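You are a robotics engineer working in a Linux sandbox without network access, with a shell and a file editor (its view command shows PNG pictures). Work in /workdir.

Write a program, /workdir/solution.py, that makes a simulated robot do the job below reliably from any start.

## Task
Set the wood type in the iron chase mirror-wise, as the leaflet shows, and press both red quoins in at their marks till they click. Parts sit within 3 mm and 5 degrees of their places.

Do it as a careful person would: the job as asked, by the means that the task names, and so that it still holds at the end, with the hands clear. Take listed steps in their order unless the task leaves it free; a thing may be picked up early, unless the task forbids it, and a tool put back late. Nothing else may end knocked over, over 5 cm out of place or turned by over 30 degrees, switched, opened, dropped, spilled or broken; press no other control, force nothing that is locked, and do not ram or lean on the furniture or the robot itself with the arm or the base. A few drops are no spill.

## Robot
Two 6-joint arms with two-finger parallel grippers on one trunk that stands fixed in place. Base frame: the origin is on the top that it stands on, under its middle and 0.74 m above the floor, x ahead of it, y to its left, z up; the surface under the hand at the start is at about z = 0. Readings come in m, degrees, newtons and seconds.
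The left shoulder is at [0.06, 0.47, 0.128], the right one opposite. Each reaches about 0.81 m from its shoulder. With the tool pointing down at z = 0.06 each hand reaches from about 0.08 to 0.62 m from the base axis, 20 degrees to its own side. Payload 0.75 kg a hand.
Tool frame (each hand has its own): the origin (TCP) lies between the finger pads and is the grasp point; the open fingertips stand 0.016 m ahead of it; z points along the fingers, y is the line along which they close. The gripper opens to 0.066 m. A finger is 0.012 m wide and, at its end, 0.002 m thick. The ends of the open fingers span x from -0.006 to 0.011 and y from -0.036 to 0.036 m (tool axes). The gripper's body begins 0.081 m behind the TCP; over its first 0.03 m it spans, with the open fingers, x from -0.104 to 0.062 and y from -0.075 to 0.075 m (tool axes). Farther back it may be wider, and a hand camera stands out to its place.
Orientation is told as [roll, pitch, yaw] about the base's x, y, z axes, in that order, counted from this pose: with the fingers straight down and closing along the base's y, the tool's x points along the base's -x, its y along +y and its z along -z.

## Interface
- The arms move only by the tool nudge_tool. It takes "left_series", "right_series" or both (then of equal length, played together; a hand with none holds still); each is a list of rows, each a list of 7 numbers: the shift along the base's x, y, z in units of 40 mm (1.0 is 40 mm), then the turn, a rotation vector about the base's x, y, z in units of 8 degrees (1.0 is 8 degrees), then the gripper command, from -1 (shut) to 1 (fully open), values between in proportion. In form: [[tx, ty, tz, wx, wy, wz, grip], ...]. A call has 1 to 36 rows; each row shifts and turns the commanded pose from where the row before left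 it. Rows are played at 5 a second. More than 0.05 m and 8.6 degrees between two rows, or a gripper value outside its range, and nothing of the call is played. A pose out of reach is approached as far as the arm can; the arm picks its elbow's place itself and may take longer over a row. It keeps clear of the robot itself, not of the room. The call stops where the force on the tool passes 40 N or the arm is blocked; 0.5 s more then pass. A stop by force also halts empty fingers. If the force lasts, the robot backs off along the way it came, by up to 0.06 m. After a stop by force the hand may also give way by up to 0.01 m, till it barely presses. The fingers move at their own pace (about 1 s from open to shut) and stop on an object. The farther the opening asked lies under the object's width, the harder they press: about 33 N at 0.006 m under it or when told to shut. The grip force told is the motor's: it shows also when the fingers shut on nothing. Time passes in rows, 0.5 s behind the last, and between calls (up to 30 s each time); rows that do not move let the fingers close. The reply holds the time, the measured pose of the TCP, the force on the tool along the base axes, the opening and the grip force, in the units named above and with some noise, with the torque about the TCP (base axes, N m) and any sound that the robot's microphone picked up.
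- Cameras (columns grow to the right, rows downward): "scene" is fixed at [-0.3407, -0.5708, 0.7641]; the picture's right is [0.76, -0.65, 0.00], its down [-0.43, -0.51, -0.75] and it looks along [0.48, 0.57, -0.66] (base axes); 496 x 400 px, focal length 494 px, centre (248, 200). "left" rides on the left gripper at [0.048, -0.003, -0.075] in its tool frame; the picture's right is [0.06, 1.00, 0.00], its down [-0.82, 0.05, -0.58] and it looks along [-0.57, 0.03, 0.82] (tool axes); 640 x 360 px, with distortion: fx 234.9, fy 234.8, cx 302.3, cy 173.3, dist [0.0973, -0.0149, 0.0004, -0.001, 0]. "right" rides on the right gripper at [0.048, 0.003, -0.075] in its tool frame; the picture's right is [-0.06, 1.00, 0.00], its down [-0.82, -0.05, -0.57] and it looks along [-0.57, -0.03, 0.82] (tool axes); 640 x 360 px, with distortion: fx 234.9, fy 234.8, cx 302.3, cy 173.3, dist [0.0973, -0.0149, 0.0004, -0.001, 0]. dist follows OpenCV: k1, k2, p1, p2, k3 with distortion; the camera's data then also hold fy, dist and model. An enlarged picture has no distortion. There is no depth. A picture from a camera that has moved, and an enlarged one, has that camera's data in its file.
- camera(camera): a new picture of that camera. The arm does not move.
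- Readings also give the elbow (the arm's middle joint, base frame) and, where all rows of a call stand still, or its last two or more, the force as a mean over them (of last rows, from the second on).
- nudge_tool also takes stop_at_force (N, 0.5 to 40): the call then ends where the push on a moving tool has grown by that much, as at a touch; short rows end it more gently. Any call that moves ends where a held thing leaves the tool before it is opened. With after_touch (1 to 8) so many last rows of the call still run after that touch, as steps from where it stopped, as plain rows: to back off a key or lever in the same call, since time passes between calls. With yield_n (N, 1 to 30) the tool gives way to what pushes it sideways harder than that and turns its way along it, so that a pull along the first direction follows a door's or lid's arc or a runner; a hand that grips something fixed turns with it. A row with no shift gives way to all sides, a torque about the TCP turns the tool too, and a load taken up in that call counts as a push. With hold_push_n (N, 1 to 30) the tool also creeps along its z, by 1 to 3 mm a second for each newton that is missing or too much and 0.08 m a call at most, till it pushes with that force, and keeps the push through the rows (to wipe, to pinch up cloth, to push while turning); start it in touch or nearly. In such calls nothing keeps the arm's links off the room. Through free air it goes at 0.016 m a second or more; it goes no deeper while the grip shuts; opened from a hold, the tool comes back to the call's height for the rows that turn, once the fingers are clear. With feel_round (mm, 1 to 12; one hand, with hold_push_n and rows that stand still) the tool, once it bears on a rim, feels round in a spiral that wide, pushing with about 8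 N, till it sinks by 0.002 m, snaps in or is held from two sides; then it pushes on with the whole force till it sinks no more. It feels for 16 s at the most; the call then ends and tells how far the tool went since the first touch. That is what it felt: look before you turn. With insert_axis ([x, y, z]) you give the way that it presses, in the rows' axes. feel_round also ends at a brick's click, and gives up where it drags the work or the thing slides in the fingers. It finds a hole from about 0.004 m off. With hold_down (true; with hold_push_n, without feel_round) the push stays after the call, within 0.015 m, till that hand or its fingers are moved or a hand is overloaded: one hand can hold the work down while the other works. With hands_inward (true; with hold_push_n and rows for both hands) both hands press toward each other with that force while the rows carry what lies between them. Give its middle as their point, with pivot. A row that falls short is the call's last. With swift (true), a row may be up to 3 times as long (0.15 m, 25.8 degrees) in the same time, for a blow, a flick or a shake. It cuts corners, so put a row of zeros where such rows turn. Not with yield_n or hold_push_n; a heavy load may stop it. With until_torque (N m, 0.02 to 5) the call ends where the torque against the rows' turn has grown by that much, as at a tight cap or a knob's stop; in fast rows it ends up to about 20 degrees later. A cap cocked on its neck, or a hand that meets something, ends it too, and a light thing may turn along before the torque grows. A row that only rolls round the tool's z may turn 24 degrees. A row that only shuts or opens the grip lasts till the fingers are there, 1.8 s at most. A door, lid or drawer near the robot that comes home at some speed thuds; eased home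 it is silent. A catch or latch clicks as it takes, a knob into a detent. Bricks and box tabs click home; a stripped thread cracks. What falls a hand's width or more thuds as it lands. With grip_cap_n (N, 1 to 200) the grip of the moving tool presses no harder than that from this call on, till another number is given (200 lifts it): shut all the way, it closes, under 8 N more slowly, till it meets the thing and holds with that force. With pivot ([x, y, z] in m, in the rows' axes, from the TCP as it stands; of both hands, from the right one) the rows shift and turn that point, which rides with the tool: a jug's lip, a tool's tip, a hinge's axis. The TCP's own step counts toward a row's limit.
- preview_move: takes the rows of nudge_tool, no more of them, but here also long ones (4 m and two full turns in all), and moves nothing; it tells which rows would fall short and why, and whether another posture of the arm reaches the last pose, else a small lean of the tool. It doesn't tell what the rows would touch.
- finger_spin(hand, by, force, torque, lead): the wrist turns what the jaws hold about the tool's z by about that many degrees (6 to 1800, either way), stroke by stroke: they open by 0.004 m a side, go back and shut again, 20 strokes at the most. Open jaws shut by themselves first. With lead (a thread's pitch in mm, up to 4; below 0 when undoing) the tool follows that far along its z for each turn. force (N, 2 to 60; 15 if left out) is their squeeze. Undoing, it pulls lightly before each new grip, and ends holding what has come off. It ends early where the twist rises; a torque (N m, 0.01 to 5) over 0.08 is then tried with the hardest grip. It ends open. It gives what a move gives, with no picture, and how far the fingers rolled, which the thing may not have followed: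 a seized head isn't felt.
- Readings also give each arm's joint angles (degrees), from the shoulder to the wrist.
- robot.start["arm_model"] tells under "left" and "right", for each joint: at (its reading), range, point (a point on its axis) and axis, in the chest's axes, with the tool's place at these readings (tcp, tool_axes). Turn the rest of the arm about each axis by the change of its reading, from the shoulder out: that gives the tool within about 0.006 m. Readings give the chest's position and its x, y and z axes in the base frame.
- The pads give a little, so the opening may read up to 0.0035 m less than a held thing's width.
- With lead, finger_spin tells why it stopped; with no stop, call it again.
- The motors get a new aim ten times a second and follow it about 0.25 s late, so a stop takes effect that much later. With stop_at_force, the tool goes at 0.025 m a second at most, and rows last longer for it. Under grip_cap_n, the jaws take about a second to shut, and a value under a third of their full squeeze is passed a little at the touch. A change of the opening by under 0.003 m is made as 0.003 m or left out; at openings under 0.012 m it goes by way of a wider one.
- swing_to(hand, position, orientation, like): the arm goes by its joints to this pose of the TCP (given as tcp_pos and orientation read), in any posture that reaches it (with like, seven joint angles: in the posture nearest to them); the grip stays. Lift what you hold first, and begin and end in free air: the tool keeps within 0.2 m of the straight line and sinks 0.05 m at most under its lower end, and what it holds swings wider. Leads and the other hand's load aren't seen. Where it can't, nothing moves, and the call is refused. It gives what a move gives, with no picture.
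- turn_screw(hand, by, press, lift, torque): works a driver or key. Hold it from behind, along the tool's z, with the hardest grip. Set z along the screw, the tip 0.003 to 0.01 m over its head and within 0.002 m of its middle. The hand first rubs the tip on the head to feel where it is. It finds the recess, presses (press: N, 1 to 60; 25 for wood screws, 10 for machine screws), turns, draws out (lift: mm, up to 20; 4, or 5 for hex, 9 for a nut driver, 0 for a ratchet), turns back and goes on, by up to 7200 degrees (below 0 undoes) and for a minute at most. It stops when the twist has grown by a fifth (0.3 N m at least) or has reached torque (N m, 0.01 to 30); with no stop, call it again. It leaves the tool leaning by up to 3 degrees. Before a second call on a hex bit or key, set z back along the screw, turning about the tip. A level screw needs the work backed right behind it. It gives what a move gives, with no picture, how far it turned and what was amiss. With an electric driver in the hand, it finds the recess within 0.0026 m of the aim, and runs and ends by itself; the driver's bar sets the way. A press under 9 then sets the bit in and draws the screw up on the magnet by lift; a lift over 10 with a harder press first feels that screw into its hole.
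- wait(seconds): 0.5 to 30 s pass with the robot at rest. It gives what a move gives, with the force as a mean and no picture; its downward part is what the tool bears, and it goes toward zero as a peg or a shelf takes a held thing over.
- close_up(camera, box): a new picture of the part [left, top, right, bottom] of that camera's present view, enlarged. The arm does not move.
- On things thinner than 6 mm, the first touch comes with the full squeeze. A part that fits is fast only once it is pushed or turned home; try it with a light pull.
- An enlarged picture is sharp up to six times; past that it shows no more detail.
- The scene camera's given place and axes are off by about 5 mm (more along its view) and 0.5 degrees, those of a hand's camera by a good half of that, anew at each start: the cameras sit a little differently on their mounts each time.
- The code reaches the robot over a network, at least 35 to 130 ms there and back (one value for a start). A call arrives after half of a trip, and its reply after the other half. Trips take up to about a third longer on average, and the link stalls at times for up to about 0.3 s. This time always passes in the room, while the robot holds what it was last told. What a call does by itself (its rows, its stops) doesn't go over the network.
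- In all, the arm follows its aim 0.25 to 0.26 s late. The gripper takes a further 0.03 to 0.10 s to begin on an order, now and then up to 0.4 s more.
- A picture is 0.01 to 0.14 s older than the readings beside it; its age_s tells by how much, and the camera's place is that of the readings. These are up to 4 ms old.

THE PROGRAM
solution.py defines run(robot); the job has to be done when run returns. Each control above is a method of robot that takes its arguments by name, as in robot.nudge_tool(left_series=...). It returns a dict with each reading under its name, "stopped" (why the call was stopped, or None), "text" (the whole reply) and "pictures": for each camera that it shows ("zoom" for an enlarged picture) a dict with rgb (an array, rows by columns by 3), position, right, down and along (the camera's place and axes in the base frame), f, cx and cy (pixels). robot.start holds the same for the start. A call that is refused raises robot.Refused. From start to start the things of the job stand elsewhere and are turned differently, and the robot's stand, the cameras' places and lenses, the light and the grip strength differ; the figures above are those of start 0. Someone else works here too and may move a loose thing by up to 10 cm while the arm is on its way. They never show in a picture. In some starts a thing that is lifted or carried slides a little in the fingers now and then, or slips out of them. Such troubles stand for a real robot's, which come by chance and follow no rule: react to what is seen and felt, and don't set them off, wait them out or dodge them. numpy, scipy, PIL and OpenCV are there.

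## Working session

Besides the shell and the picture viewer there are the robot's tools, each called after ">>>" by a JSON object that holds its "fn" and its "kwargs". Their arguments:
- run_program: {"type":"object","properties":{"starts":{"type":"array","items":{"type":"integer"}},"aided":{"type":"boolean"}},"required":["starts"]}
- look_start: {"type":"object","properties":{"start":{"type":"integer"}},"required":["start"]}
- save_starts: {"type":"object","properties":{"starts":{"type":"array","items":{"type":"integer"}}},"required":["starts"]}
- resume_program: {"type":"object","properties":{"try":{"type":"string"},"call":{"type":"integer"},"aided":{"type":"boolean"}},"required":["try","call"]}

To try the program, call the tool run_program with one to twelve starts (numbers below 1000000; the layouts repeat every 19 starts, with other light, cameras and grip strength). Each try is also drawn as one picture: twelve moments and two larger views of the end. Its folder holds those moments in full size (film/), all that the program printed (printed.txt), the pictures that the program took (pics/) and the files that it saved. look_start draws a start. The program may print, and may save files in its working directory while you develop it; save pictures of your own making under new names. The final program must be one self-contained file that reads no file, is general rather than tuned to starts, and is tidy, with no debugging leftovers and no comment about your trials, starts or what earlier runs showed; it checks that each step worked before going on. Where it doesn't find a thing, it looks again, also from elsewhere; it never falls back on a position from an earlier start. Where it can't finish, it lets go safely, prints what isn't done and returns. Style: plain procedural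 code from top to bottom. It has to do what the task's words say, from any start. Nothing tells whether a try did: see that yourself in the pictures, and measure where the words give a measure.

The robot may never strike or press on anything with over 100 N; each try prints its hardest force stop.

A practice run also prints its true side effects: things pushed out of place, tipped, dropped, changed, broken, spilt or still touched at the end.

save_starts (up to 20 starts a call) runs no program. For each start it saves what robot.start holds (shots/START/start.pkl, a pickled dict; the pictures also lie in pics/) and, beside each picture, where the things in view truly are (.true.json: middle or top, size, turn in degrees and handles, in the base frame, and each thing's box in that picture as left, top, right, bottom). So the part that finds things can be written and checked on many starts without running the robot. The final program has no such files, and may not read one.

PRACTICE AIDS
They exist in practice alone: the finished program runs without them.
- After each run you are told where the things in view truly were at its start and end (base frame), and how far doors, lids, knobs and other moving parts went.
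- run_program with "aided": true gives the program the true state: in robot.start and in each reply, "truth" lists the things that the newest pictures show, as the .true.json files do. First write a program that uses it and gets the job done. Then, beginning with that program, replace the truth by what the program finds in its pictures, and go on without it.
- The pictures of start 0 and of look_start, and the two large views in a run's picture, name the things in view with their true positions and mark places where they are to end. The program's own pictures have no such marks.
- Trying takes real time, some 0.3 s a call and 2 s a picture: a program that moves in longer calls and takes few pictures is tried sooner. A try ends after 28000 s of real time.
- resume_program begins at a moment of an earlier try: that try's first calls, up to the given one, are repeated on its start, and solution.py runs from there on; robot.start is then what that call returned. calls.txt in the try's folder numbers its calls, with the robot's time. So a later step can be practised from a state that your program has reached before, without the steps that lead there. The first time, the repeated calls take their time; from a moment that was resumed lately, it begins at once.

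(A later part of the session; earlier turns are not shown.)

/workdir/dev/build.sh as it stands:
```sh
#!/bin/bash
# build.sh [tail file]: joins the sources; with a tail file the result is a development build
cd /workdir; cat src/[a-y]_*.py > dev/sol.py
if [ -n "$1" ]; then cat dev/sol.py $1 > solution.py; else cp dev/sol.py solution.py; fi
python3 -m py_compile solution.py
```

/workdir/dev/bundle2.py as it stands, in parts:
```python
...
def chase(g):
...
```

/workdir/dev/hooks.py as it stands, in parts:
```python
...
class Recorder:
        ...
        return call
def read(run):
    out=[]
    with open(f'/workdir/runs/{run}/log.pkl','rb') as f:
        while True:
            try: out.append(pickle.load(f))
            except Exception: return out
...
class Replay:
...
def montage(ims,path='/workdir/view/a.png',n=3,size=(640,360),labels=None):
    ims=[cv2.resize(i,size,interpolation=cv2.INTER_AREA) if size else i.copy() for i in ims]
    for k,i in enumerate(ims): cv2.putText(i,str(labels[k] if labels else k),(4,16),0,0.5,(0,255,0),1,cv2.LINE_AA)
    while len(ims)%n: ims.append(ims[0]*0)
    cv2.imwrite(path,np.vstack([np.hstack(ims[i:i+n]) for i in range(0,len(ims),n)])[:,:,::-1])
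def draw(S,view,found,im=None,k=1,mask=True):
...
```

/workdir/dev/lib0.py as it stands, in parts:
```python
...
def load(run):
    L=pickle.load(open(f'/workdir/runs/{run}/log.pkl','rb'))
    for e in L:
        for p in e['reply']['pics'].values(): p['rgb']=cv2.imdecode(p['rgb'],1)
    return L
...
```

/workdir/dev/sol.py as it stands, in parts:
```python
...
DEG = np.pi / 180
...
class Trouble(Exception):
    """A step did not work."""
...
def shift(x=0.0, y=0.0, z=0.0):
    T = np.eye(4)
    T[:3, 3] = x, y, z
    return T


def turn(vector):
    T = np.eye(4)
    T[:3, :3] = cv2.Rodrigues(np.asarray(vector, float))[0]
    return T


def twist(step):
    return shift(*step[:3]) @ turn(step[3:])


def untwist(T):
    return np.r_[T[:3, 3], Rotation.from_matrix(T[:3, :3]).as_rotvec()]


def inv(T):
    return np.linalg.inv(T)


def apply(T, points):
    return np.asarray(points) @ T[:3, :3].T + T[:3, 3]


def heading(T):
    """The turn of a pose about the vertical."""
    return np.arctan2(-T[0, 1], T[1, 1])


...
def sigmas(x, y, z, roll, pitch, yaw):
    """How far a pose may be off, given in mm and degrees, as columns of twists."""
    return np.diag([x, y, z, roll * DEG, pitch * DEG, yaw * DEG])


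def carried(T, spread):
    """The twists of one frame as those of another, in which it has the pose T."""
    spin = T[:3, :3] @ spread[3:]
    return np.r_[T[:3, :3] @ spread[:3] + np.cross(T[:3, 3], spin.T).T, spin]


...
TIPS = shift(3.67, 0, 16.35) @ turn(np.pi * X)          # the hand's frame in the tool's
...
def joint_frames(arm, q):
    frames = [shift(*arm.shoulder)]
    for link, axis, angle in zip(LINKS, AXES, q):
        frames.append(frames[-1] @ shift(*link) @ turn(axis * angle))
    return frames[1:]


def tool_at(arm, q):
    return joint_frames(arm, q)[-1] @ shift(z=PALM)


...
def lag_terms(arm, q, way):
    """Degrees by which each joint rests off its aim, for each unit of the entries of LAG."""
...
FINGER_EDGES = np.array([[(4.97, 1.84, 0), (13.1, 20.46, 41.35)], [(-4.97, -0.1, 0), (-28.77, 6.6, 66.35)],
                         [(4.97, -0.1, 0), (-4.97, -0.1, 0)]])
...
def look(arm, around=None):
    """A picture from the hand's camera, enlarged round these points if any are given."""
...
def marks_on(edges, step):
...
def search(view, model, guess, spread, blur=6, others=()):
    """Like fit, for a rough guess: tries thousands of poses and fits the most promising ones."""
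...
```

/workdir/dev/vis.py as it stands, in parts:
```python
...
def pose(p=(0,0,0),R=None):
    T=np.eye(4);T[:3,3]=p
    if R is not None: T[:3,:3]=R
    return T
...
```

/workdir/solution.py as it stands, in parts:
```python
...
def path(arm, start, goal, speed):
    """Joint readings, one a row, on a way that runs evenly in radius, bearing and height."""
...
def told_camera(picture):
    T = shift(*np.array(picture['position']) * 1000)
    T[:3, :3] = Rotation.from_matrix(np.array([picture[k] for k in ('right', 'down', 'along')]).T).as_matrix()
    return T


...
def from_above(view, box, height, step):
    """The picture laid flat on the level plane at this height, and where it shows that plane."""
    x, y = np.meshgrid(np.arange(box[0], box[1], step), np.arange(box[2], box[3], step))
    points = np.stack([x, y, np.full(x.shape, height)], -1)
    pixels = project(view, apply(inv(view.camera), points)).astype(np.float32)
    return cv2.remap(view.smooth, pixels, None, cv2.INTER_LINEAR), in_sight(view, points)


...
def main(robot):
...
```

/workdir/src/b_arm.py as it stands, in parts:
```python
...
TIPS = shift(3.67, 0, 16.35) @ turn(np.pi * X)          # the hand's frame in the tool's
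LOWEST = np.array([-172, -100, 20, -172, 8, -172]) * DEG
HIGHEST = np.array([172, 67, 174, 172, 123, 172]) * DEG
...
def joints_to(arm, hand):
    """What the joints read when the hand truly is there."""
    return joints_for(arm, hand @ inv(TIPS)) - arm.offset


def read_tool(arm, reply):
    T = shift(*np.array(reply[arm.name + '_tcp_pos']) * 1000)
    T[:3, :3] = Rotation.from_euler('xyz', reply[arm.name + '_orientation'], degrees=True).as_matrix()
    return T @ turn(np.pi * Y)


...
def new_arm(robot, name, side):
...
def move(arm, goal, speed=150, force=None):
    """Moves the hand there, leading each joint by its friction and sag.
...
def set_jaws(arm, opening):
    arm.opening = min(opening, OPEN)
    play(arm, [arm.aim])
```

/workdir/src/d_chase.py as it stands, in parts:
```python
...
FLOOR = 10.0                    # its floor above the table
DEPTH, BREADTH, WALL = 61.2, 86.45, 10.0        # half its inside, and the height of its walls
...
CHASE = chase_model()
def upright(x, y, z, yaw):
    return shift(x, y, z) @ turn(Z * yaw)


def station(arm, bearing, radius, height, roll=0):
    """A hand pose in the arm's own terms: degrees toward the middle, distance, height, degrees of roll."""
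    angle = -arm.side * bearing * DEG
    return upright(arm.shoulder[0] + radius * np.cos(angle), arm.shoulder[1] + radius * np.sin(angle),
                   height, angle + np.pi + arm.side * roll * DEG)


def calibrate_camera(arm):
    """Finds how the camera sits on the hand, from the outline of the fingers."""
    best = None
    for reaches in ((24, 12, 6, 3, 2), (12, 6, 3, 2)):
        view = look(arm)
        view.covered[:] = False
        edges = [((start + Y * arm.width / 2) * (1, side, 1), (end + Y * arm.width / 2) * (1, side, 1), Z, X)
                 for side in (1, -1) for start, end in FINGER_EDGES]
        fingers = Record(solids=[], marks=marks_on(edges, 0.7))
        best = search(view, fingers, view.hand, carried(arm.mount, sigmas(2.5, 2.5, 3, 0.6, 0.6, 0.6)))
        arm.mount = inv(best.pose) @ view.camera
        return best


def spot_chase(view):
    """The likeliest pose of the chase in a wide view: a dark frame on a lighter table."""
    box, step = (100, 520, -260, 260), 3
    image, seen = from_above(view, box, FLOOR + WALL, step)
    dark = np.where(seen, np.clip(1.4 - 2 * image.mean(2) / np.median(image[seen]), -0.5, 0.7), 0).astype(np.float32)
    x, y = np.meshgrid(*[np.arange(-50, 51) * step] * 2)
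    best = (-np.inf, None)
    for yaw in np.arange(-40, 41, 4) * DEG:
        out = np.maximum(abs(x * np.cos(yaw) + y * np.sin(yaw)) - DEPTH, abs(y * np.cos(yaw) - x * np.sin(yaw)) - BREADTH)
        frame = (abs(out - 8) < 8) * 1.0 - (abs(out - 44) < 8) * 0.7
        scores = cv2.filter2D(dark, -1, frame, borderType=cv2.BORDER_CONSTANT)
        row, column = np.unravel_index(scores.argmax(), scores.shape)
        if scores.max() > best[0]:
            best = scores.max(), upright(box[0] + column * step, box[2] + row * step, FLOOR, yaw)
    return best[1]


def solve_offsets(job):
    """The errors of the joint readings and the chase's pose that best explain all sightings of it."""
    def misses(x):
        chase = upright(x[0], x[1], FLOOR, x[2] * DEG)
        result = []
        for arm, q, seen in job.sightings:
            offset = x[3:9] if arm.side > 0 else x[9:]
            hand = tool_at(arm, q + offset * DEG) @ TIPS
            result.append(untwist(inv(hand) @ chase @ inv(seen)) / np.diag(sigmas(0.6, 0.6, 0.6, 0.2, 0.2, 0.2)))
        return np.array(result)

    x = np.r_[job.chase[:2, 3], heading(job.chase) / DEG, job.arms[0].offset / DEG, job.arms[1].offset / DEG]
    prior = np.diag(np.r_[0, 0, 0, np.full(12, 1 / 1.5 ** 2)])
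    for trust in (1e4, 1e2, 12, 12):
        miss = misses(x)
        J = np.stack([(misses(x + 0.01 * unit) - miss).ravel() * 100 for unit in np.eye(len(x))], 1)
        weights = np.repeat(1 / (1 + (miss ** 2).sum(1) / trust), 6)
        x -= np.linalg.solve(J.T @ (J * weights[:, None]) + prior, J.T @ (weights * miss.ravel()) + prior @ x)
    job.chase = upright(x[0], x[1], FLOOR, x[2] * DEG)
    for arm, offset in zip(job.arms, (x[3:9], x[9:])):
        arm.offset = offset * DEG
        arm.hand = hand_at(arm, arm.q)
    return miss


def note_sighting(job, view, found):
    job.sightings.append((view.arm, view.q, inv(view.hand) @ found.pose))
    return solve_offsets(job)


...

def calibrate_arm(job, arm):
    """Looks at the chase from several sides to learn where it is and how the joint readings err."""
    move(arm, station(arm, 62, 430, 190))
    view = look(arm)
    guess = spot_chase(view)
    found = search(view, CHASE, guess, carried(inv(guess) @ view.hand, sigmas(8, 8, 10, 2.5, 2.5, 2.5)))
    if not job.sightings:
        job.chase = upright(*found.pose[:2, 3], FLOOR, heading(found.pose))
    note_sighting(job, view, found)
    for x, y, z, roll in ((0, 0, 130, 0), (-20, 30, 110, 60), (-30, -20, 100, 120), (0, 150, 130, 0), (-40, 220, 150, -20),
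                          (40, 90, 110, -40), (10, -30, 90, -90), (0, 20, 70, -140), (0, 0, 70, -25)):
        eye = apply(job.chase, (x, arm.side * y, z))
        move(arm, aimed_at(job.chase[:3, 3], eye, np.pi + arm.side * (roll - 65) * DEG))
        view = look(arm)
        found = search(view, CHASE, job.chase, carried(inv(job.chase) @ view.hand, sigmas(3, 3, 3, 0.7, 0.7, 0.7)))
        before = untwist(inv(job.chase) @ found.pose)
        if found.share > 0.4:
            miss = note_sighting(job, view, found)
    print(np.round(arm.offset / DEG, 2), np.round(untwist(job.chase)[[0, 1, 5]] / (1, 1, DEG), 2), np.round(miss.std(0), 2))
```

>>> {"fn": "run_program", "kwargs": {"starts": [3,5,9,10,12], "aided": true}}

```text
start 3: the program ran to its end; ended at 159 s after 98 calls; force stops 0; side effects: none; picture: runs/013_start3/film.png
truly, at the start (base frame, m): letter p block middle [0.402, 0.0, 0.012], turned -166.0 degrees; letter o block middle [0.256, -0.187, 0.012], turned 82.0 degrees; letter t block middle [0.029, -0.251, 0.012], turned 1.0 degrees; letter s block middle [0.258, 0.451, 0.012], turned -44.0 degrees; wide spacer middle [0.34, 0.256, 0.008], turned 25.0 degrees; ampersand block middle [0.467, -0.056, 0.012], turned 140.0 degrees; thin reglet middle [0.169, 0.196, 0.008], turned -144.0 degrees; letter p block middle [0.043, 0.31, 0.012], turned -30.0 degrees; letter i block middle [0.132, -0.018, 0.012], turned 99.0 degrees; letter n block middle [0.046, -0.161, 0.012], turned -177.0 degrees; letter t block middle [0.345, 0.19, 0.012], turned 0.0 degrees; letter s block middle [0.299, -0.292, 0.012], turned 43.0 degrees; narrow spacer middle [0.397, 0.294, 0.008], turned -141.0 degrees; thick reglet middle [0.383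, -0.261, 0.008], turned 84.0 degrees; wedge quoin middle [0.438, 0.173, 0.008], turned 149.0 degrees; wedge quoin middle [0.395, -0.132, 0.008], turned 105.0 degrees
truly, at the end (base frame, m): letter p block middle [0.402, 0.0, 0.012], turned -166.0 degrees; letter o block middle [0.256, -0.187, 0.012], turned 82.0 degrees; letter t block middle [0.029, -0.251, 0.012], turned 1.0 degrees; letter s block middle [0.258, 0.451, 0.012], turned -44.0 degrees; wide spacer middle [0.34, 0.256, 0.008], turned 25.0 degrees; ampersand block middle [0.467, -0.056, 0.012], turned 140.0 degrees; thin reglet middle [0.169, 0.196, 0.008], turned -144.0 degrees; letter p block middle [0.043, 0.31, 0.012], turned -30.0 degrees; letter r block middle [0.526, -0.254, 0.012], turned -118.0 degrees; letter i block middle [0.132, -0.018, 0.012], turned 99.0 degrees; letter n block middle [0.046, -0.161, 0.012], turned -177.0 degrees; letter t block middle [0.345, 0.19, 0.012], turned 0.0 degrees; letter s block middle [0.299, -0.292, 0.012], turned 43.0 degrees; narrow spacer middle [0.397, 0.294, 0.008], turned -141.0 degrees; thick reglet middle [0.383, -0.261, 0.008], turned 84.0 degrees; wedge quoin middle [0.438, 0.173, 0.008], turned 149.0 degrees
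left mount 0.97 [-2.59  2.77 -1.5  -0.06 -0.19 -0.08]
right mount 0.98 [ 0.14  2.07 -2.76  0.02  0.21 -0.06]
[-0.   -0.13  0.52  1.11 -0.6  -1.03] [287.87   3.06   0.43] [0.74 1.22 0.7  1.09 0.68 0.91]
lag [0.08 0.56 0.44 0.08 0.12 0.07 0.17 0.1  0.1 ]
[-0.43 -0.22  0.77  1.17 -0.48 -0.93] [284.63   1.28   0.09] [0.77 1.29 0.77 1.43 0.72 0.72]
lag [0.12 0.4  0.39 0.11 0.11 0.05 0.17 0.09 0.11]
arrival [ 0.09  0.11  0.03 -0.   -0.02 -0.04] [1.02 0.81 0.81 0.11 0.18 0.18]

start 5: the program ran to its end; ended at 170 s after 98 calls; force stops 0; side effects: none; picture: runs/013_start5/film.png
truly, at the start (base frame, m): letter p block middle [0.223, -0.188, 0.012], turned 102.0 degrees; letter o block middle [0.253, 0.351, 0.012], turned 111.0 degrees; letter t block middle [0.369, -0.101, 0.012], turned -67.0 degrees; letter s block middle [0.061, 0.271, 0.012], turned 98.0 degrees; wide spacer middle [0.232, 0.272, 0.008], turned 72.0 degrees; ampersand block middle [0.418, 0.11, 0.012], turned -18.0 degrees; thin reglet middle [0.38, 0.316, 0.008], turned -93.0 degrees; letter p block middle [0.244, 0.536, 0.012], turned 77.0 degrees; letter r block middle [0.124, -0.024, 0.012], turned -13.0 degrees; letter i block middle [0.456, 0.244, 0.012], turned -125.0 degrees; letter n block middle [0.449, -0.059, 0.012], turned 56.0 degrees; letter t block middle [0.148, 0.115, 0.012], turned -70.0 degrees; letter s block middle [0.133, -0.175, 0.012], turned -33.0 degrees; narrow spacer middle [0.334, 0.381, 0.008], turned 20.0 degrees; thick reglet middle [0.458, -0.222, 0.008], turned 44.0 degrees; wedge quoin middle [0.455, 0.175, 0.008], turned -154.0 degrees
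truly, at the end (base frame, m): letter o block middle [0.253, 0.351, 0.012], turned 111.0 degrees; letter t block middle [0.369, -0.101, 0.012], turned -67.0 degrees; letter s block middle [0.061, 0.271, 0.012], turned 98.0 degrees; wide spacer middle [0.232, 0.272, 0.008], turned 72.0 degrees; ampersand block middle [0.418, 0.11, 0.012], turned -18.0 degrees; thin reglet middle [0.38, 0.316, 0.008], turned -93.0 degrees; letter p block middle [0.244, 0.536, 0.012], turned 77.0 degrees; letter r block middle [0.124, -0.024, 0.012], turned -13.0 degrees; letter i block middle [0.456, 0.244, 0.012], turned -125.0 degrees; letter n block middle [0.449, -0.059, 0.012], turned 56.0 degrees; letter t block middle [0.148, 0.115, 0.012], turned -70.0 degrees; narrow spacer middle [0.334, 0.381, 0.008], turned 20.0 degrees; thick reglet middle [0.458, -0.222, 0.008], turned 44.0 degrees; wedge quoin middle [0.455, 0.175, 0.008], turned -154.0 degrees; wedge quoin middle [0.394, 0.025, 0.008], turned -72.0 degrees; letter k block middle [0.308, -0.334, 0.012], turned -87.0 degrees
left mount 0.98 [ 0.49 -0.37 -0.6   0.16  0.15 -0.05]
right mount 0.98 [-1.83 -0.36 -5.94  0.08 -0.2  -0.16]
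[-0.    0.28  0.24  2.55 -0.46  0.66] [291.64  55.26   0.7 ] [1.02 0.73 0.58 0.73 0.53 0.62]
lag [0.18 0.57 0.49 0.08 0.1  0.15 0.16 0.1  0.09]
[ 1.29  0.23 -0.03 -1.98 -2.02 -4.9 ] [288.02  52.39   0.42] [1.22 1.42 0.94 1.   0.66 0.79]
lag [ 0.51  1.32  1.01  1.1   1.32  0.71  0.13 -0.16  0.02]
arrival [-2.52  1.55  3.84  0.77  1.55 -1.63] [7.08 6.8  4.74 1.43 2.21 2.08]

start 9: the program crashed; ended at 16 s after 7 calls; force stops 0; side effects: none; picture: runs/013_start9/film.png
truly, at the start (base frame, m): letter p block middle [0.47, -0.204, 0.012], turned 119.0 degrees; letter o block middle [0.132, -0.094, 0.012], turned 89.0 degrees; letter t block middle [0.197, -0.422, 0.012], turned 80.0 degrees; letter s block middle [0.341, 0.128, 0.012], turned -98.0 degrees; wide spacer middle [0.228, 0.226, 0.008], turned -39.0 degrees; ampersand block middle [0.128, -0.219, 0.012], turned 158.0 degrees; thin reglet middle [0.324, 0.172, 0.008], turned -175.0 degrees; letter p block middle [0.201, 0.094, 0.012], turned 128.0 degrees; letter r block middle [0.333, -0.306, 0.012], turned 85.0 degrees; letter n block middle [0.217, -0.311, 0.012], turned 9.0 degrees; letter t block middle [0.488, 0.134, 0.012], turned -24.0 degrees; letter s block middle [0.047, -0.256, 0.012], turned 150.0 degrees; narrow spacer middle [0.279, 0.341, 0.008], turned -28.0 degrees; thick reglet middle [0.439, -0.417, 0.008], turned -18.0 degrees; wedge quoin middle [0.482, -0.113, 0.008], turned 102.0 degrees; wedge quoin middle [0.409, -0.309, 0.008], turned 102.0 degrees
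truly, at the end (base frame, m): letter p block middle [0.47, -0.204, 0.012], turned 119.0 degrees; letter o block middle [0.132, -0.094, 0.012], turned 89.0 degrees; letter t block middle [0.197, -0.422, 0.012], turned 80.0 degrees; letter s block middle [0.341, 0.128, 0.012], turned -98.0 degrees; wide spacer middle [0.228, 0.226, 0.008], turned -39.0 degrees; ampersand block middle [0.128, -0.219, 0.012], turned 158.0 degrees; thin reglet middle [0.324, 0.172, 0.008], turned -175.0 degrees; letter p block middle [0.201, 0.094, 0.012], turned 128.0 degrees; letter r block middle [0.333, -0.306, 0.012], turned 85.0 degrees; letter n block middle [0.217, -0.311, 0.012], turned 9.0 degrees; letter t block middle [0.488, 0.134, 0.012], turned -24.0 degrees; letter s block middle [0.047, -0.256, 0.012], turned 150.0 degrees; narrow spacer middle [0.279, 0.341, 0.008], turned -28.0 degrees; thick reglet middle [0.439, -0.417, 0.008], turned -18.0 degrees; wedge quoin middle [0.482, -0.113, 0.008], turned 102.0 degrees; wedge quoin middle [0.409, -0.309, 0.008], turned 102.0 degrees
left mount 0.97 [ 1.5   0.51  4.03 -0.1   0.45  0.16]
right mount 0.95 [-0.36 -3.15 -2.22  0.02 -0.28 -0.06]
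Traceback (most recent call last):
  File "solution.py", line 623, in run
    def run(robot): main(hooks.Recorder(robot))
                    ~~~~^^^^^^^^^^^^^^^^^^^^^^^
  File "solution.py", line 616, in main
    calibrate_arm(job, arm)
    ~~~~~~~~~~~~~^^^^^^^^^^
  File "solution.py", line 597, in calibrate_arm
    move(arm, aimed_at(job.chase[:3, 3], eye, np.pi + arm.side * (roll - 65) * DEG))
    ~~~~^^^^^^^^^^^^^^^^^^^^^^^^^^^^^^^^^^^^^^^^^^^^^^^^^^^^^^^^^^^^^^^^^^^^^^^^^^^^
  File "solution.py", line 234, in move
    arm.surprise = learn_lag(arm, way)
                   ~~~~~~~~~^^^^^^^^^^
  File "solution.py", line 179, in learn_lag
    gain = arm.doubt @ terms.T @ np.linalg.inv(scatter)
                                 ~~~~~~~~~~~~~^^^^^^^^^
numpy.linalg.LinAlgError: Singular matrix

start 10: the program ran to its end; ended at 167 s after 98 calls; force stops 0; side effects: none; picture: runs/013_start10/film.png
truly, at the start (base frame, m): letter p block middle [0.324, -0.28, 0.012], turned -153.0 degrees; letter o block middle [0.165, -0.068, 0.012], turned -50.0 degrees; letter t block middle [0.435, -0.332, 0.012], turned -107.0 degrees; letter s block middle [0.265, 0.248, 0.012], turned -113.0 degrees; wide spacer middle [0.125, 0.212, 0.008], turned -64.0 degrees; ampersand block middle [0.145, -0.135, 0.012], turned 16.0 degrees; thin reglet middle [0.363, 0.327, 0.008], turned 81.0 degrees; letter p block middle [0.149, 0.332, 0.012], turned 146.0 degrees; letter r block middle [0.023, -0.147, 0.012], turned 0.0 degrees; letter i block middle [0.157, 0.001, 0.012], turned -32.0 degrees; letter n block middle [0.445, 0.033, 0.012], turned -52.0 degrees; letter t block middle [0.42, 0.286, 0.012], turned -155.0 degrees; letter s block middle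 [0.057, -0.325, 0.012], turned -44.0 degrees; narrow spacer middle [0.259, 0.387, 0.008], turned -9.0 degrees; thick reglet middle [0.396, -0.165, 0.008], turned -162.0 degrees; wedge quoin middle [0.381, 0.159, 0.008], turned -99.0 degrees
truly, at the end (base frame, m): letter p block middle [0.324, -0.28, 0.012], turned -153.0 degrees; letter o block middle [0.165, -0.068, 0.012], turned -50.0 degrees; letter t block middle [0.435, -0.332, 0.012], turned -107.0 degrees; letter s block middle [0.265, 0.248, 0.012], turned -113.0 degrees; wide spacer middle [0.125, 0.212, 0.008], turned -64.0 degrees; ampersand block middle [0.145, -0.135, 0.012], turned 16.0 degrees; thin reglet middle [0.363, 0.327, 0.008], turned 81.0 degrees; letter p block middle [0.149, 0.332, 0.012], turned 146.0 degrees; letter r block middle [0.023, -0.147, 0.012], turned 0.0 degrees; letter i block middle [0.157, 0.001, 0.012], turned -32.0 degrees; letter n block middle [0.445, 0.033, 0.012], turned -52.0 degrees; letter t block middle [0.42, 0.286, 0.012], turned -155.0 degrees; letter s block middle [0.057, -0.325, 0.012], turned -44.0 degrees; narrow spacer middle [0.259, 0.387, 0.008], turned -9.0 degrees; thick reglet middle [0.396, -0.165, 0.008], turned -162.0 degrees; wedge quoin middle [0.381, 0.159, 0.008], turned -99.0 degrees
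left mount 0.94 [-2.05 -3.14  1.31  0.01  0.11 -0.36]
right mount 0.97 [-0.1  -0.12 -1.31  0.24 -0.23 -0.05]
[-0.    0.32  0.27  0.72  0.04  1.75] [285.17   0.68   0.31] [0.84 0.89 1.35 0.84 0.88 0.5 ]
lag [0.15 0.42 0.47 0.09 0.11 0.13 0.18 0.07 0.11]
[-1.86  0.08  0.33  3.85  1.82 -4.61] [283.62   0.97  -0.08] [0.9  1.27 1.04 1.25 1.04 0.52]
lag [0.14 0.41 0.45 0.13 0.16 0.13 0.18 0.07 0.11]
arrival [ 0.02  0.33  0.18  0.03  0.02 -0.01] [0.82 0.52 0.87 0.15 0.15 0.19]

start 12: the program ran to its end; ended at 161 s after 98 calls; force stops 0; side effects: none; picture: runs/013_start12/film.png
truly, at the start (base frame, m): letter p block middle [0.273, -0.315, 0.012], turned -15.0 degrees; letter o block middle [0.434, 0.302, 0.012], turned 131.0 degrees; letter t block middle [0.411, -0.386, 0.012], turned -51.0 degrees; letter s block middle [0.263, 0.196, 0.012], turned 146.0 degrees; wide spacer middle [0.208, 0.252, 0.008], turned 11.0 degrees; ampersand block middle [0.1, -0.104, 0.012], turned -147.0 degrees; thin reglet middle [0.4, 0.213, 0.008], turned 29.0 degrees; letter p block middle [0.192, 0.102, 0.012], turned -142.0 degrees; letter r block middle [0.351, -0.311, 0.012], turned 116.0 degrees; letter i block middle [0.253, 0.107, 0.012], turned -172.0 degrees; letter n block middle [0.194, -0.296, 0.012], turned 120.0 degrees; letter t block middle [0.344, 0.093, 0.012], turned -92.0 degrees; letter s block middle [0.119, -0.348, 0.012], turned -28.0 degrees; narrow spacer middle [0.128, 0.052, 0.008], turned 10.0 degrees; thick reglet middle [0.48, -0.33, 0.008], turned 179.0 degrees; wedge quoin middle [0.405, 0.058, 0.008], turned 64.0 degrees
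truly, at the end (base frame, m): letter p block middle [0.273, -0.315, 0.012], turned -15.0 degrees; letter o block middle [0.434, 0.302, 0.012], turned 131.0 degrees; letter t block middle [0.411, -0.386, 0.012], turned -51.0 degrees; letter s block middle [0.263, 0.196, 0.012], turned 146.0 degrees; wide spacer middle [0.208, 0.252, 0.008], turned 11.0 degrees; ampersand block middle [0.1, -0.104, 0.012], turned -147.0 degrees; thin reglet middle [0.4, 0.213, 0.008], turned 29.0 degrees; letter p block middle [0.192, 0.102, 0.012], turned -142.0 degrees; letter r block middle [0.351, -0.311, 0.012], turned 116.0 degrees; letter i block middle [0.253, 0.107, 0.012], turned -172.0 degrees; letter n block middle [0.194, -0.296, 0.012], turned 120.0 degrees; letter t block middle [0.344, 0.093, 0.012], turned -92.0 degrees; letter s block middle [0.119, -0.348, 0.012], turned -28.0 degrees; narrow spacer middle [0.128, 0.052, 0.008], turned 10.0 degrees; thick reglet middle [0.48, -0.33, 0.008], turned 179.0 degrees; wedge quoin middle [0.405, 0.058, 0.008], turned 64.0 degrees
left mount 0.96 [ 1.98  0.3   2.55 -0.23  0.6   0.01]
right mount 0.95 [ 1.19 -0.1  -3.49 -0.2  -0.24  0.31]
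[-0.    0.73 -0.28  3.77 -1.53  1.14] [302.32 -93.73   0.9 ] [1.06 1.25 1.36 1.09 0.84 1.14]
lag [ 0.47  0.19  0.34  0.6   0.2   4.31  0.12 -0.1   0.11]
[-0.38 -0.32  0.3   1.57 -1.7   0.81] [289.6  -99.54  -0.13] [1.08 1.46 1.06 1.22 0.85 1.1 ]
lag [0.13 0.45 0.51 0.11 0.09 0.1  0.17 0.09 0.09]
arrival [ 0.37  0.92 -0.27 -0.13 -0.07 -4.09] [1.4  2.48 2.76 0.2  0.32 5.31]
```

```bash
cd /workdir; cp solution.py dev/old13.py; cat > dev/an1.py <<'EOF'
import sys,io,contextlib; sys.path.insert(0,'/workdir/dev')
import hooks,pickle,numpy as np,cv2
import old13 as S
from old13 import *
ims=[]
for s in range(19):
    r=pickle.load(open(f'shots/{s}/start.pkl','rb'));p=r['pictures']['scene']
    v=Record(rgb=p['rgb'],dist=(0,0,0,0),focal=np.array([p['f']]*2),centre=np.array([p['cx'],p['cy']])-.5,camera=told_camera(p));v.smooth=v.rgb.astype(np.float32);v.covered=np.zeros(v.rgb.shape[:2],bool)
    im,_=from_above(v,(-60,700,-380,380),5,3);im=im.astype(np.uint8).transpose(1,0,2)[::-1,::-1].copy()
    for x in(0,280,520): cv2.line(im,(0,(700-x)//3),(300,(700-x)//3),(0,255,0),1)
    for y in(-100,0,100): cv2.line(im,((380-y)//3,0),((380-y)//3,300),(0,255,255),1)
    ims.append(im)
hooks.montage(ims,n=7,size=None)
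J={}
for run in ('012_start0','013_start3','013_start5','013_start10','013_start12'):
    with contextlib.redirect_stdout(io.StringIO()): job=S.main(hooks.Replay(run))
    J[run]=dict(chase=job.chase,s=[(a.name,q,T) for a,q,T in job.sightings],off=[a.offset for a in job.arms],mount=[a.mount for a in job.arms],views=[{k:(v.name if k=='arm' else v) for k,v in vars(w).items() if k!='smooth'} for w in job.views])
    print(run,len(job.sightings))
pickle.dump(J,open('dev/j13.pkl','wb'))
EOF
python3 dev/an1.py
```

```text
012_start0 20
013_start3 20
013_start5 20
013_start10 20
013_start12 20
```

View /workdir/view/a.png

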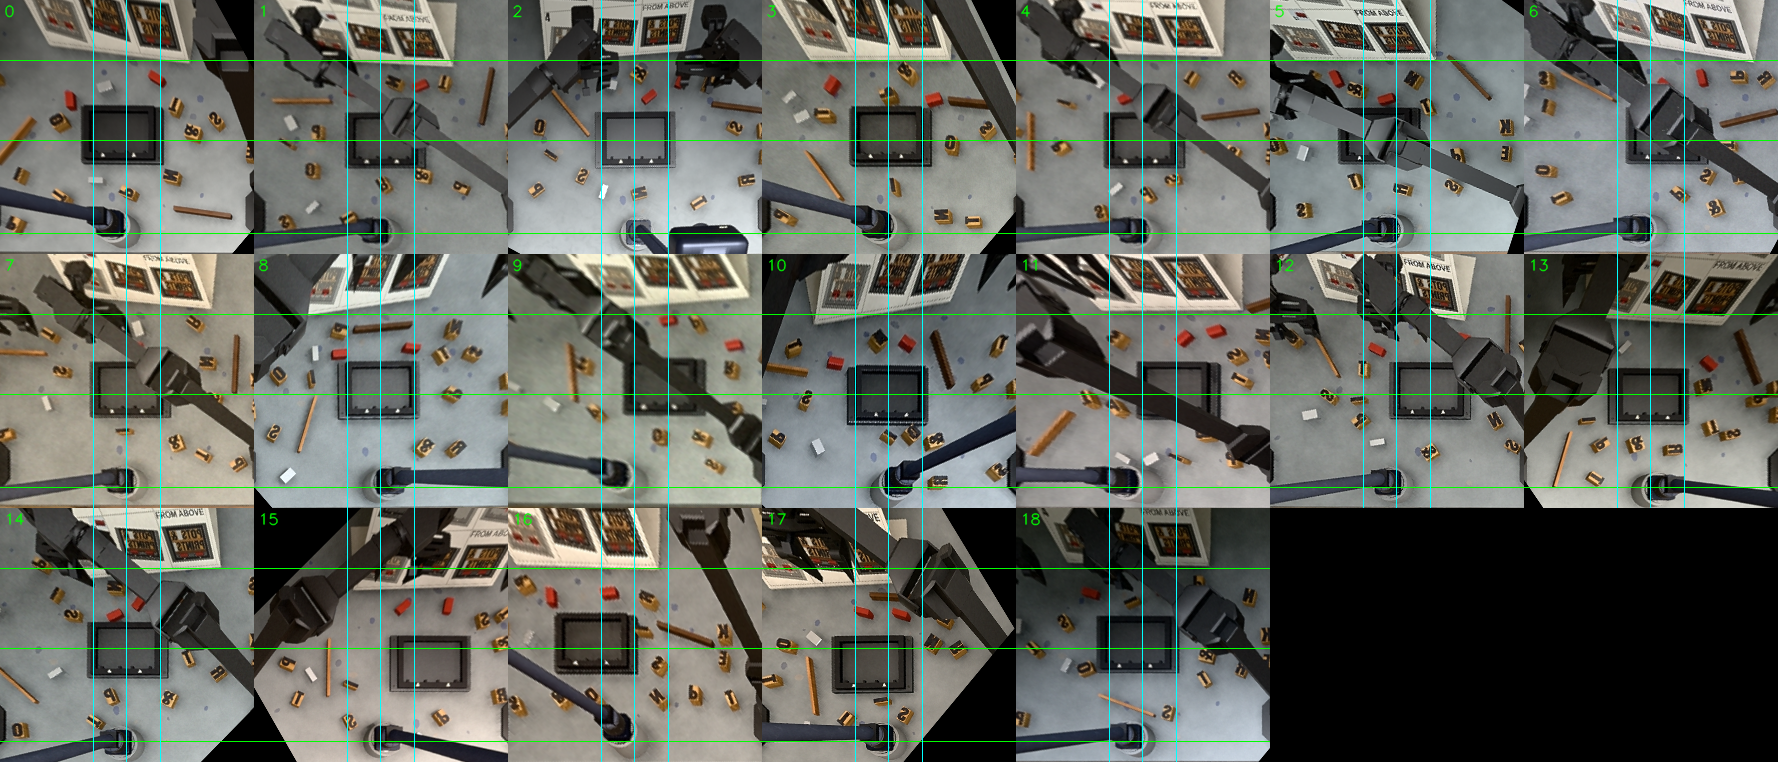

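```bash
cd /workdir; cat > dev/an2.py <<'EOF'
import sys; sys.path.insert(0,'/workdir/dev')
import hooks,pickle,numpy as np
from old13 import *
from scipy.optimize import least_squares
J=pickle.load(open('dev/j13.pkl','rb'))
A={'left':Record(shoulder=np.array([60,470,128.])),'right':Record(shoulder=np.array([60,-470,128.]))}
W=np.array([1,1,1,DEG,DEG,DEG])
def loads(a,q):
    t=lag_terms(a,q,np.zeros(6));fr=joint_frames(a,q);z=fr[5][:3,2]
    return t[1,12]-7,t[2,13]-3.3,np.cross(z,[0,0,-.67])@fr[3][:3,2],np.cross(z,[0,0,-.67])@fr[4][:3,1]
for r in J.values(): r['g']=[loads(A[n],q) for n,q,T in r['s']]
def res(x,mode):
    out=[];g=x[:12]
    for k,r in enumerate(J.values()):
        y=x[12+15*k:27+15*k];ch=upright(r['chase'][0,3]+y[0],r['chase'][1,3]+y[1],10+(g[10] if 'z' in mode else 0),y[2]*DEG)
        for (n,q,T),l in zip(r['s'],r['g']):
            off=(y[3:9] if n=='left' else y[9:]).copy()
            if 'g' in mode: off[[1,2,3,4]]+=g[6:10]*l
            h=tool_at(A[n],q+off*DEG)@TIPS@twist(g[:6]*W*('m' in mode))
            S=T.copy()
            if 's' in mode: S[:3,3]=(S[:3,3]-[44,0,92])*(1+g[11]/100)+[44,0,92]
            out.append(untwist(inv(h)@ch@inv(S))/W/[.6,.6,.6,.2,.2,.2])
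    return np.r_[np.concatenate(out),x*np.r_[[0.05]*12,[0.01,0.01,0.01,*[0.5]*12]*len(J)]]
for mode in('','m','mg','ms','mgsz'):
    s=least_squares(res,np.zeros(12+15*len(J)),args=(mode,),max_nfev=6);r=s.fun[:600].reshape(-1,6)*[.6,.6,.6,.2,.2,.2]
    print(mode,s.x[:12],'res',r.std(0))
print(r.reshape(5,2,10,6).mean(0).reshape(20,6))
EOF
python3 dev/an2.py
```

```text
 [0. 0. 0. 0. 0. 0. 0. 0. 0. 0. 0. 0.] res [0.6  0.79 0.57 0.25 0.16 0.16]
m [ 0.08 -0.35 -1.37 -0.08  0.    0.37 -0.   -0.   -0.    0.   -0.   -0.  ] res [0.53 0.76 0.52 0.25 0.15 0.13]
mg [ 0.06 -0.35 -1.87 -0.08  0.02  0.37  0.02 -0.06  0.44  0.18  0.   -0.  ] res [0.52 0.76 0.53 0.25 0.15 0.12]
ms [ 0.12 -0.35 -1.13 -0.08  0.    0.37  0.    0.   -0.    0.   -0.    0.09] res [0.54 0.75 0.51 0.25 0.15 0.13]
mgsz [ 0.11 -0.35 -0.01 -0.08 -0.02  0.37  0.03 -0.1   0.21  0.03  2.31  0.27] res [0.52 0.74 0.52 0.24 0.16 0.12]
[[ 0.4   0.3  -0.39  0.25  0.06 -0.05]
 [-0.15  0.06 -0.04  0.24  0.02 -0.11]
 [-0.37 -0.01 -0.34  0.25 -0.   -0.08]
 [ 0.61  0.18  0.29  0.41  0.22 -0.06]
 [-0.05 -0.01  0.46  0.03 -0.11  0.01]
 [-0.1   1.02 -0.61 -0.05 -0.15 -0.02]
 [-0.46 -0.75  0.73  0.17 -0.21 -0.02]
 [ 0.    0.76 -0.21  0.07 -0.05  0.09]
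 [ 0.4   0.59 -0.03  0.1  -0.06  0.24]
 [-0.14 -0.08 -0.15  0.11  0.04 -0.02]
 [ 0.04 -0.09  0.07 -0.12  0.01 -0.03]
 [ 0.02  0.16  0.06 -0.27  0.1   0.02]
 [-0.51 -0.21 -0.12 -0.22 -0.03  0.  ]
 [ 0.32 -0.44  0.08 -0.29  0.16 -0.07]
 [ 0.14 -0.63  0.29  0.04  0.01  0.09]
 [-0.53 -0.26 -0.12 -0.13 -0.09 -0.05]
 [ 0.37 -0.12  0.07 -0.14 -0.01 -0.03]
 [-0.04  0.59  0.25 -0.3  -0.05  0.12]
 [-0.12 -0.81  0.16 -0.09 -0.08 -0.02]
 [ 0.18 -0.25 -0.44 -0.06  0.19 -0.01]]
```

```bash
cd /workdir; cat > dev/an3.py <<'EOF'
import sys; sys.path.insert(0,'/workdir/dev')
import hooks,pickle,numpy as np
import old13 as S
from old13 import *
J=pickle.load(open('dev/j13.pkl','rb'))
ims=[hooks.draw(S,Record(**J[r]['views'][i]),None) for r,i in(('012_start0',0),('012_start0',1),('012_start0',7),('013_start3',2),('013_start3',5),('013_start3',21),('013_start10',6),('013_start10',8),('013_start12',11))]
hooks.montage(ims)
EOF
python3 dev/an3.py
```

```text
(no output)
```

View /workdir/view/a.png

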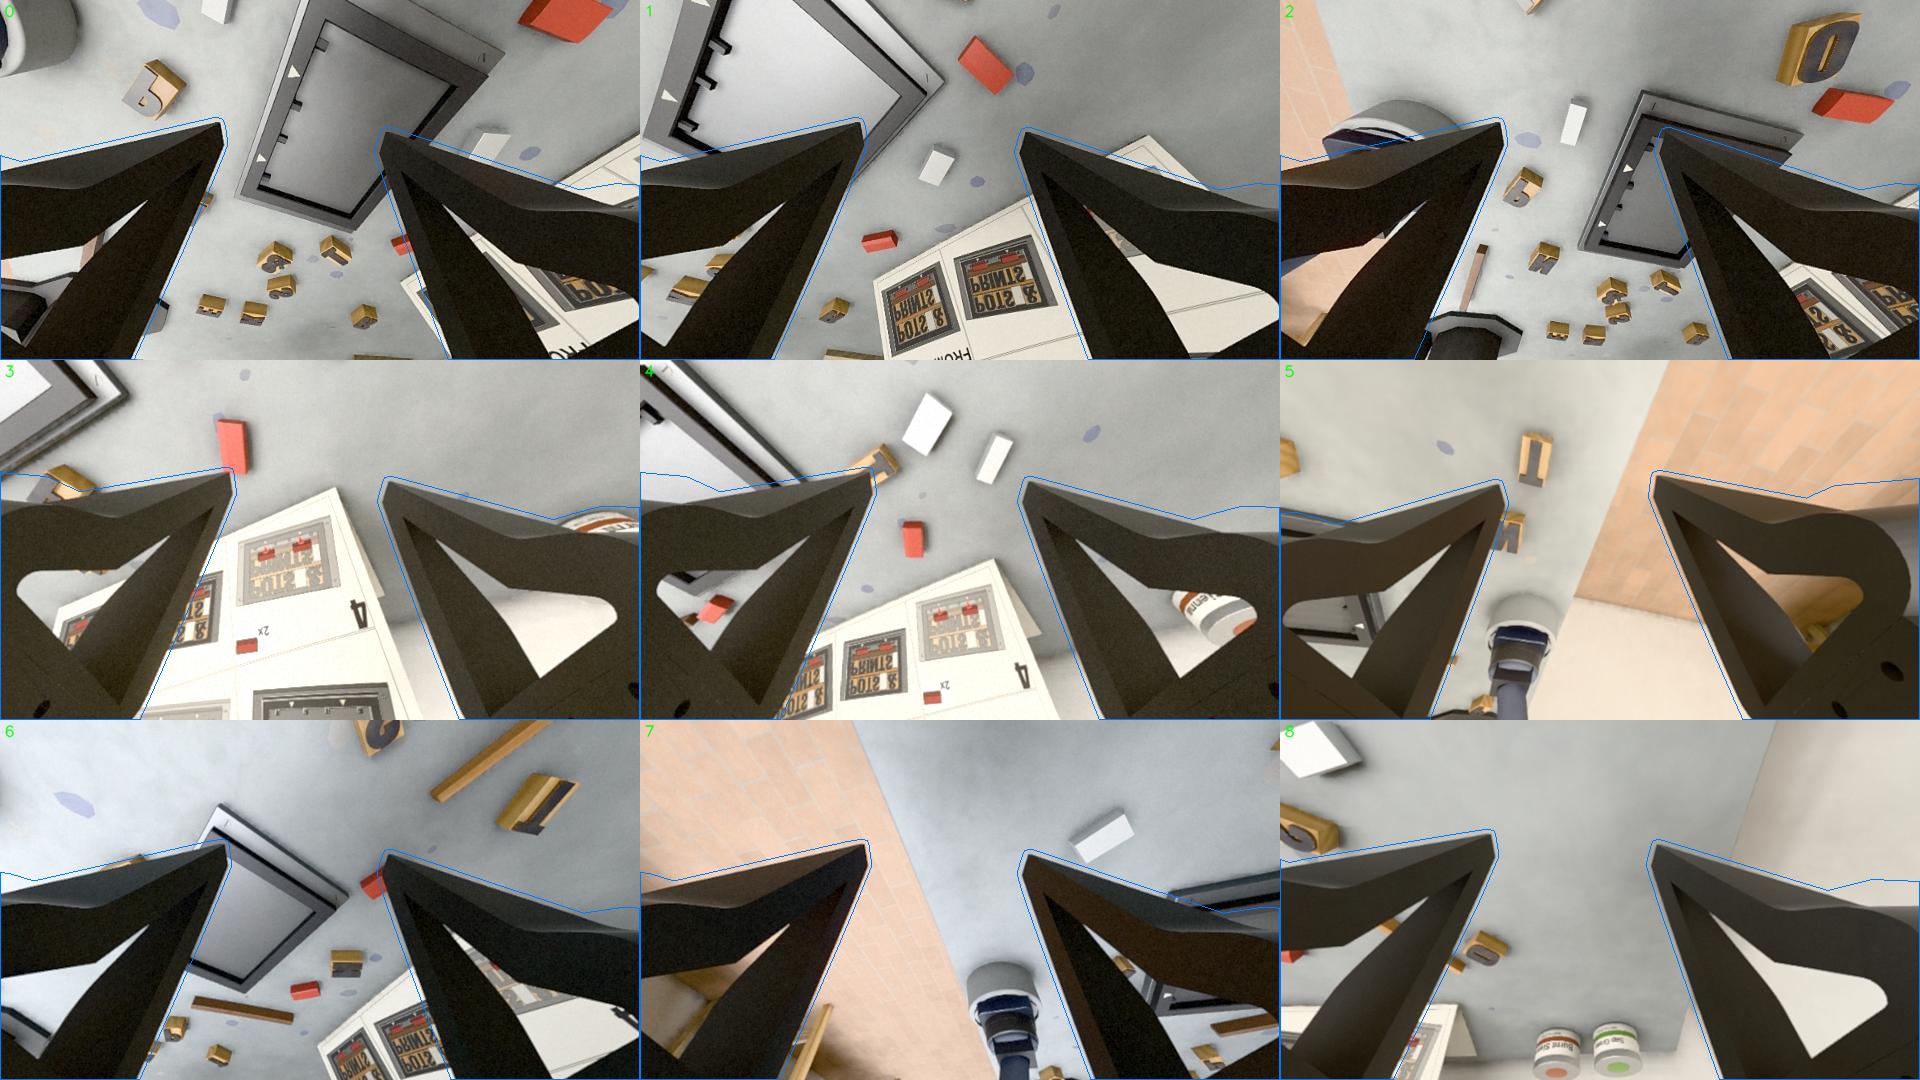

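```bash
cd /workdir; python3 - <<'EOF'
s=open('src/d_chase.py').read()
a=s.index('def calibrate_camera');b=s.index('def solve_offsets')
s=s[:a]+'''def calibrate_camera(arm):
    """Finds how the camera sits on the hand, from the outline of the fingers."""
    for bearing in (5, -15, 25):
        move(arm, station(arm, bearing, 280, 150))
        view = look(arm)
        view.covered[:] = False
        edges = [((start + Y * arm.width / 2) * (1, side, 1), (end + Y * arm.width / 2) * (1, side, 1), Z, X)
                 for side in (1, -1) for start, end in FINGER_EDGES]
        fingers = Record(solids=[], marks=marks_on(edges, 0.7))
        found = search(view, fingers, view.hand, carried(arm.mount, sigmas(2.5, 2.5, 3, 0.6, 0.6, 0.6)))
        if found.share > 0.8:
            arm.mount = inv(found.pose) @ view.camera
            return
    raise Trouble('the %s camera does not show its fingers' % arm.name)


def spot_chase(view):
    """The likeliest pose of the chase in a wide view: a dark frame on a lighter table."""
    box, step = (120, 480, -330, 330), 4
    image, seen = from_above(view, box, FLOOR + WALL, step)
    if seen.sum() < 2000:
        return 0, None
    dark = np.clip(1.4 - 2 * image.mean(2) / np.percentile(image[seen], 65), -0.5, 0.7) * seen
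    x, y = np.meshgrid(*[np.arange(-42, 43) * step] * 2)
    best = (0, None)
    for yaw in np.arange(-28, 29, 4) * DEG:
        along, aside = x * np.cos(yaw) + y * np.sin(yaw), y * np.cos(yaw) - x * np.sin(yaw)
        outside = np.maximum(abs(along) - DEPTH, abs(aside) - BREADTH)
        frame = (abs(outside - 8) < 8) * 1.0 - (abs(outside - 44) < 8) * 0.7
        scores = cv2.filter2D(dark, -1, frame, borderType=cv2.BORDER_CONSTANT)
        row, column = np.unravel_index(scores.argmax(), scores.shape)
        if scores.max() > best[0]:
            best = scores.max(), upright(box[0] + column * step, box[2] + row * step, FLOOR, yaw)
    return best


def sight_chase(job, view, guess, doubt):
    """Fits the chase in a view whose own pose may be off by doubt (mm), and learns from that."""
    spread = carried(inv(guess) @ view.hand, sigmas(1, 1, 1, 0.25, 0.25, 0.25) * doubt)
    found = search(view, CHASE, guess, spread)
    if found.share < 0.6 or len(found.marks) < 250:
        return False
    if not job.sightings:
        job.chase = upright(*found.pose[:2, 3], FLOOR, heading(found.pose))
    job.sightings.append((view.arm, view.q, inv(view.hand) @ found.pose))
    solve_offsets(job)
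    return True


def find_chase(job, views):
    spots = sorted(((*spot_chase(view), view) for view in views), key=lambda spot: -spot[0])
    return any(score > 0 and sight_chase(job, view, guess, 9) for score, guess, view in spots[:6])


'''+s[b:]
a=s.index('def note_sighting')
s=s[:a].replace("    return miss\n","")+'''def calibrate_arm(job, arm):
    """Looks at the chase from several sides to learn how the joint readings err."""
    line = job.chase[:3, 3] - arm.shoulder
    distance, bearing = np.hypot(*line[:2]), -arm.side * np.arctan2(line[1], line[0]) / DEG
    count = 0
    for short, aside, height, roll in ((60, 0, 170, 0), (170, 8, 160, -25), (90, -8, 130, 45), (30, 3, 120, 110),
                                       (20, 0, 110, -100), (0, 0, 90, -25), (110, 0, 120, 10), (40, 5, 140, -50)):
        hand = station(arm, bearing + aside, min(distance - short, 530), height, roll)
        line = hand[:3, 3] - job.chase[:3, 3]
        lean = np.cross(Z, line / np.linalg.norm(line)) * 0.6
        hand[:3, :3] = turn(lean)[:3, :3] @ hand[:3, :3]
        if within_reach(arm, hand):
            move(arm, hand)
            count += sight_chase(job, look(arm), job.chase, 3 if count else 11)
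    move(arm, station(arm, 5, 280, 150))
    print(arm.name, count, np.round(arm.offset / DEG, 1), np.round(untwist(job.chase)[[0, 1, 5]] / (1, 1, DEG), 1))
    if count < 3:
        raise Trouble('the %s camera does not make out the chase' % arm.name)


def survey(arm):
    views = []
    for radius, bearings in ((180, (-30, 5, 40, 75, 110)), (340, (88, 68, 48, 28, 8, -12)), (450, (42, 58, 74))):
        for bearing in bearings:
            move(arm, station(arm, bearing, radius, 150, 0 if bearing < 80 or radius < 300 else -25))
            views.append(look(arm))
    move(arm, station(arm, 5, 280, 150))
    return views


'''
open('src/d_chase.py','w').write(s)
s=open('src/b_arm.py').read()
s=s.replace('''def read_tool(''','''def within_reach(arm, hand):
    q = joints_to(arm, hand)
    return bool(np.all((q > LOWEST) & (q < HIGHEST)))


def read_tool(''').replace("-100, 20, -172","-100, 28, -172")
open('src/b_arm.py','w').write(s)
EOF
cat > dev/t2.py <<'EOF'
import sys; sys.path.insert(0,'/workdir/dev')
import hooks
def main(robot):
    job = Record(arms=[new_arm(robot,'left',1), new_arm(robot,'right',-1)], sightings=[])
    for arm in job.arms: calibrate_camera(arm)
    job.views=[v for arm in job.arms for v in survey(arm)]
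    print(find_chase(job,job.views))
    for arm in job.arms: calibrate_arm(job, arm)
    T={}
    for _,_,r in hooks.read(robot.run):
        for t in r.get('truth',[]): T[t['name'],round(t['centre'][0],2),round(t['centre'][1],2)]=t
    job.truth=list(T.values());job.shots=[]
    print(len(T),sorted(set(k[0] for k in T if 'block' not in k[0])))
    for arm in job.arms:
        for t in job.truth:
            c=np.array(t['centre'])*1000
            if not any(w in t['name'] for w in('letter','ampers','spacer','reglet','quoin')) or c[1]*arm.side<0 or np.hypot(*c[:2])<150: continue
            top=t['foot_top_z'][1]*1000;yaw=t['yaw']*DEG+(np.pi/2 if 'quoin' in t['name'] else 0);h=None
            for k in (1,3,2,0):
                g=upright(c[0],c[1],top+35,yaw+k*np.pi/2)
                if c[0]>430 and abs(c[1])<200 and g[0,0]<-0.3: continue
                if not within_reach(arm,g): continue
                if h is None: move(arm,shift(z=30)@g)
                move(arm,g);r=max(t['size'])*500+6
                if k%2==0:h=g
                job.shots.append((t,'table',look(arm,c+np.array([[a,b,0] for a,b in((r,0),(-r,0),(0,r),(0,-r))]))))
            if h is not None and abs(c[0]-job.chase[0,3])>0:
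                if not np.allclose(h,g): move(arm,h)
                g=shift(z=12-top-35)@h;move(arm,g,40);set_jaws(arm,0);w=arm.width;move(arm,shift(z=25)@g,40)
                job.shots.append((t,'held',look(arm,apply(arm.hand,[[a,b,10] for a,b in((26,0),(-22,0),(0,26),(0,-26))]))))
                print(t['name'][-14:],round(w,1),round(arm.width,1),end='; ')
                move(arm,g,40);set_jaws(arm,66)
            if arm.hand[2,3]<85: move(arm,shift(z=90-arm.hand[2,3])@arm.hand)
        move(arm, station(arm, 5, 280, 150))
    return job
def run(robot):
    import os
    robot=hooks.Recorder(robot);robot.run='../../'+os.getcwd().lstrip('/')
    hooks.read=lambda run,read=hooks.read:hooks.read_path('log.pkl')
    job=main(robot)
    import pickle
    pickle.dump((job.chase,[(t,k,{a:(b.name if a=='arm' else b) for a,b in vars(v).items() if a!='smooth'}) for t,k,v in job.shots],
       [{a:(b.name if a=='arm' else b) for a,b in vars(v).items() if a!='smooth'} for v in job.views],[(a.offset,a.mount) for a in job.arms],job.truth),open('shots.pkl','wb'))
EOF
python3 - <<'EOF'
s=open('/workdir/dev/hooks.py').read()
s=s.replace("def read(run):\n    out=[]\n    with open(f'/workdir/runs/{run}/log.pkl','rb') as f:","def read(run): return read_path(f'/workdir/runs/{run}/log.pkl')\ndef read_path(p):\n    out=[]\n    with open(p,'rb') as f:")
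open('/workdir/dev/hooks.py','w').write(s)
EOF
dev/build.sh dev/t2.py
```

```text
(no output)
```

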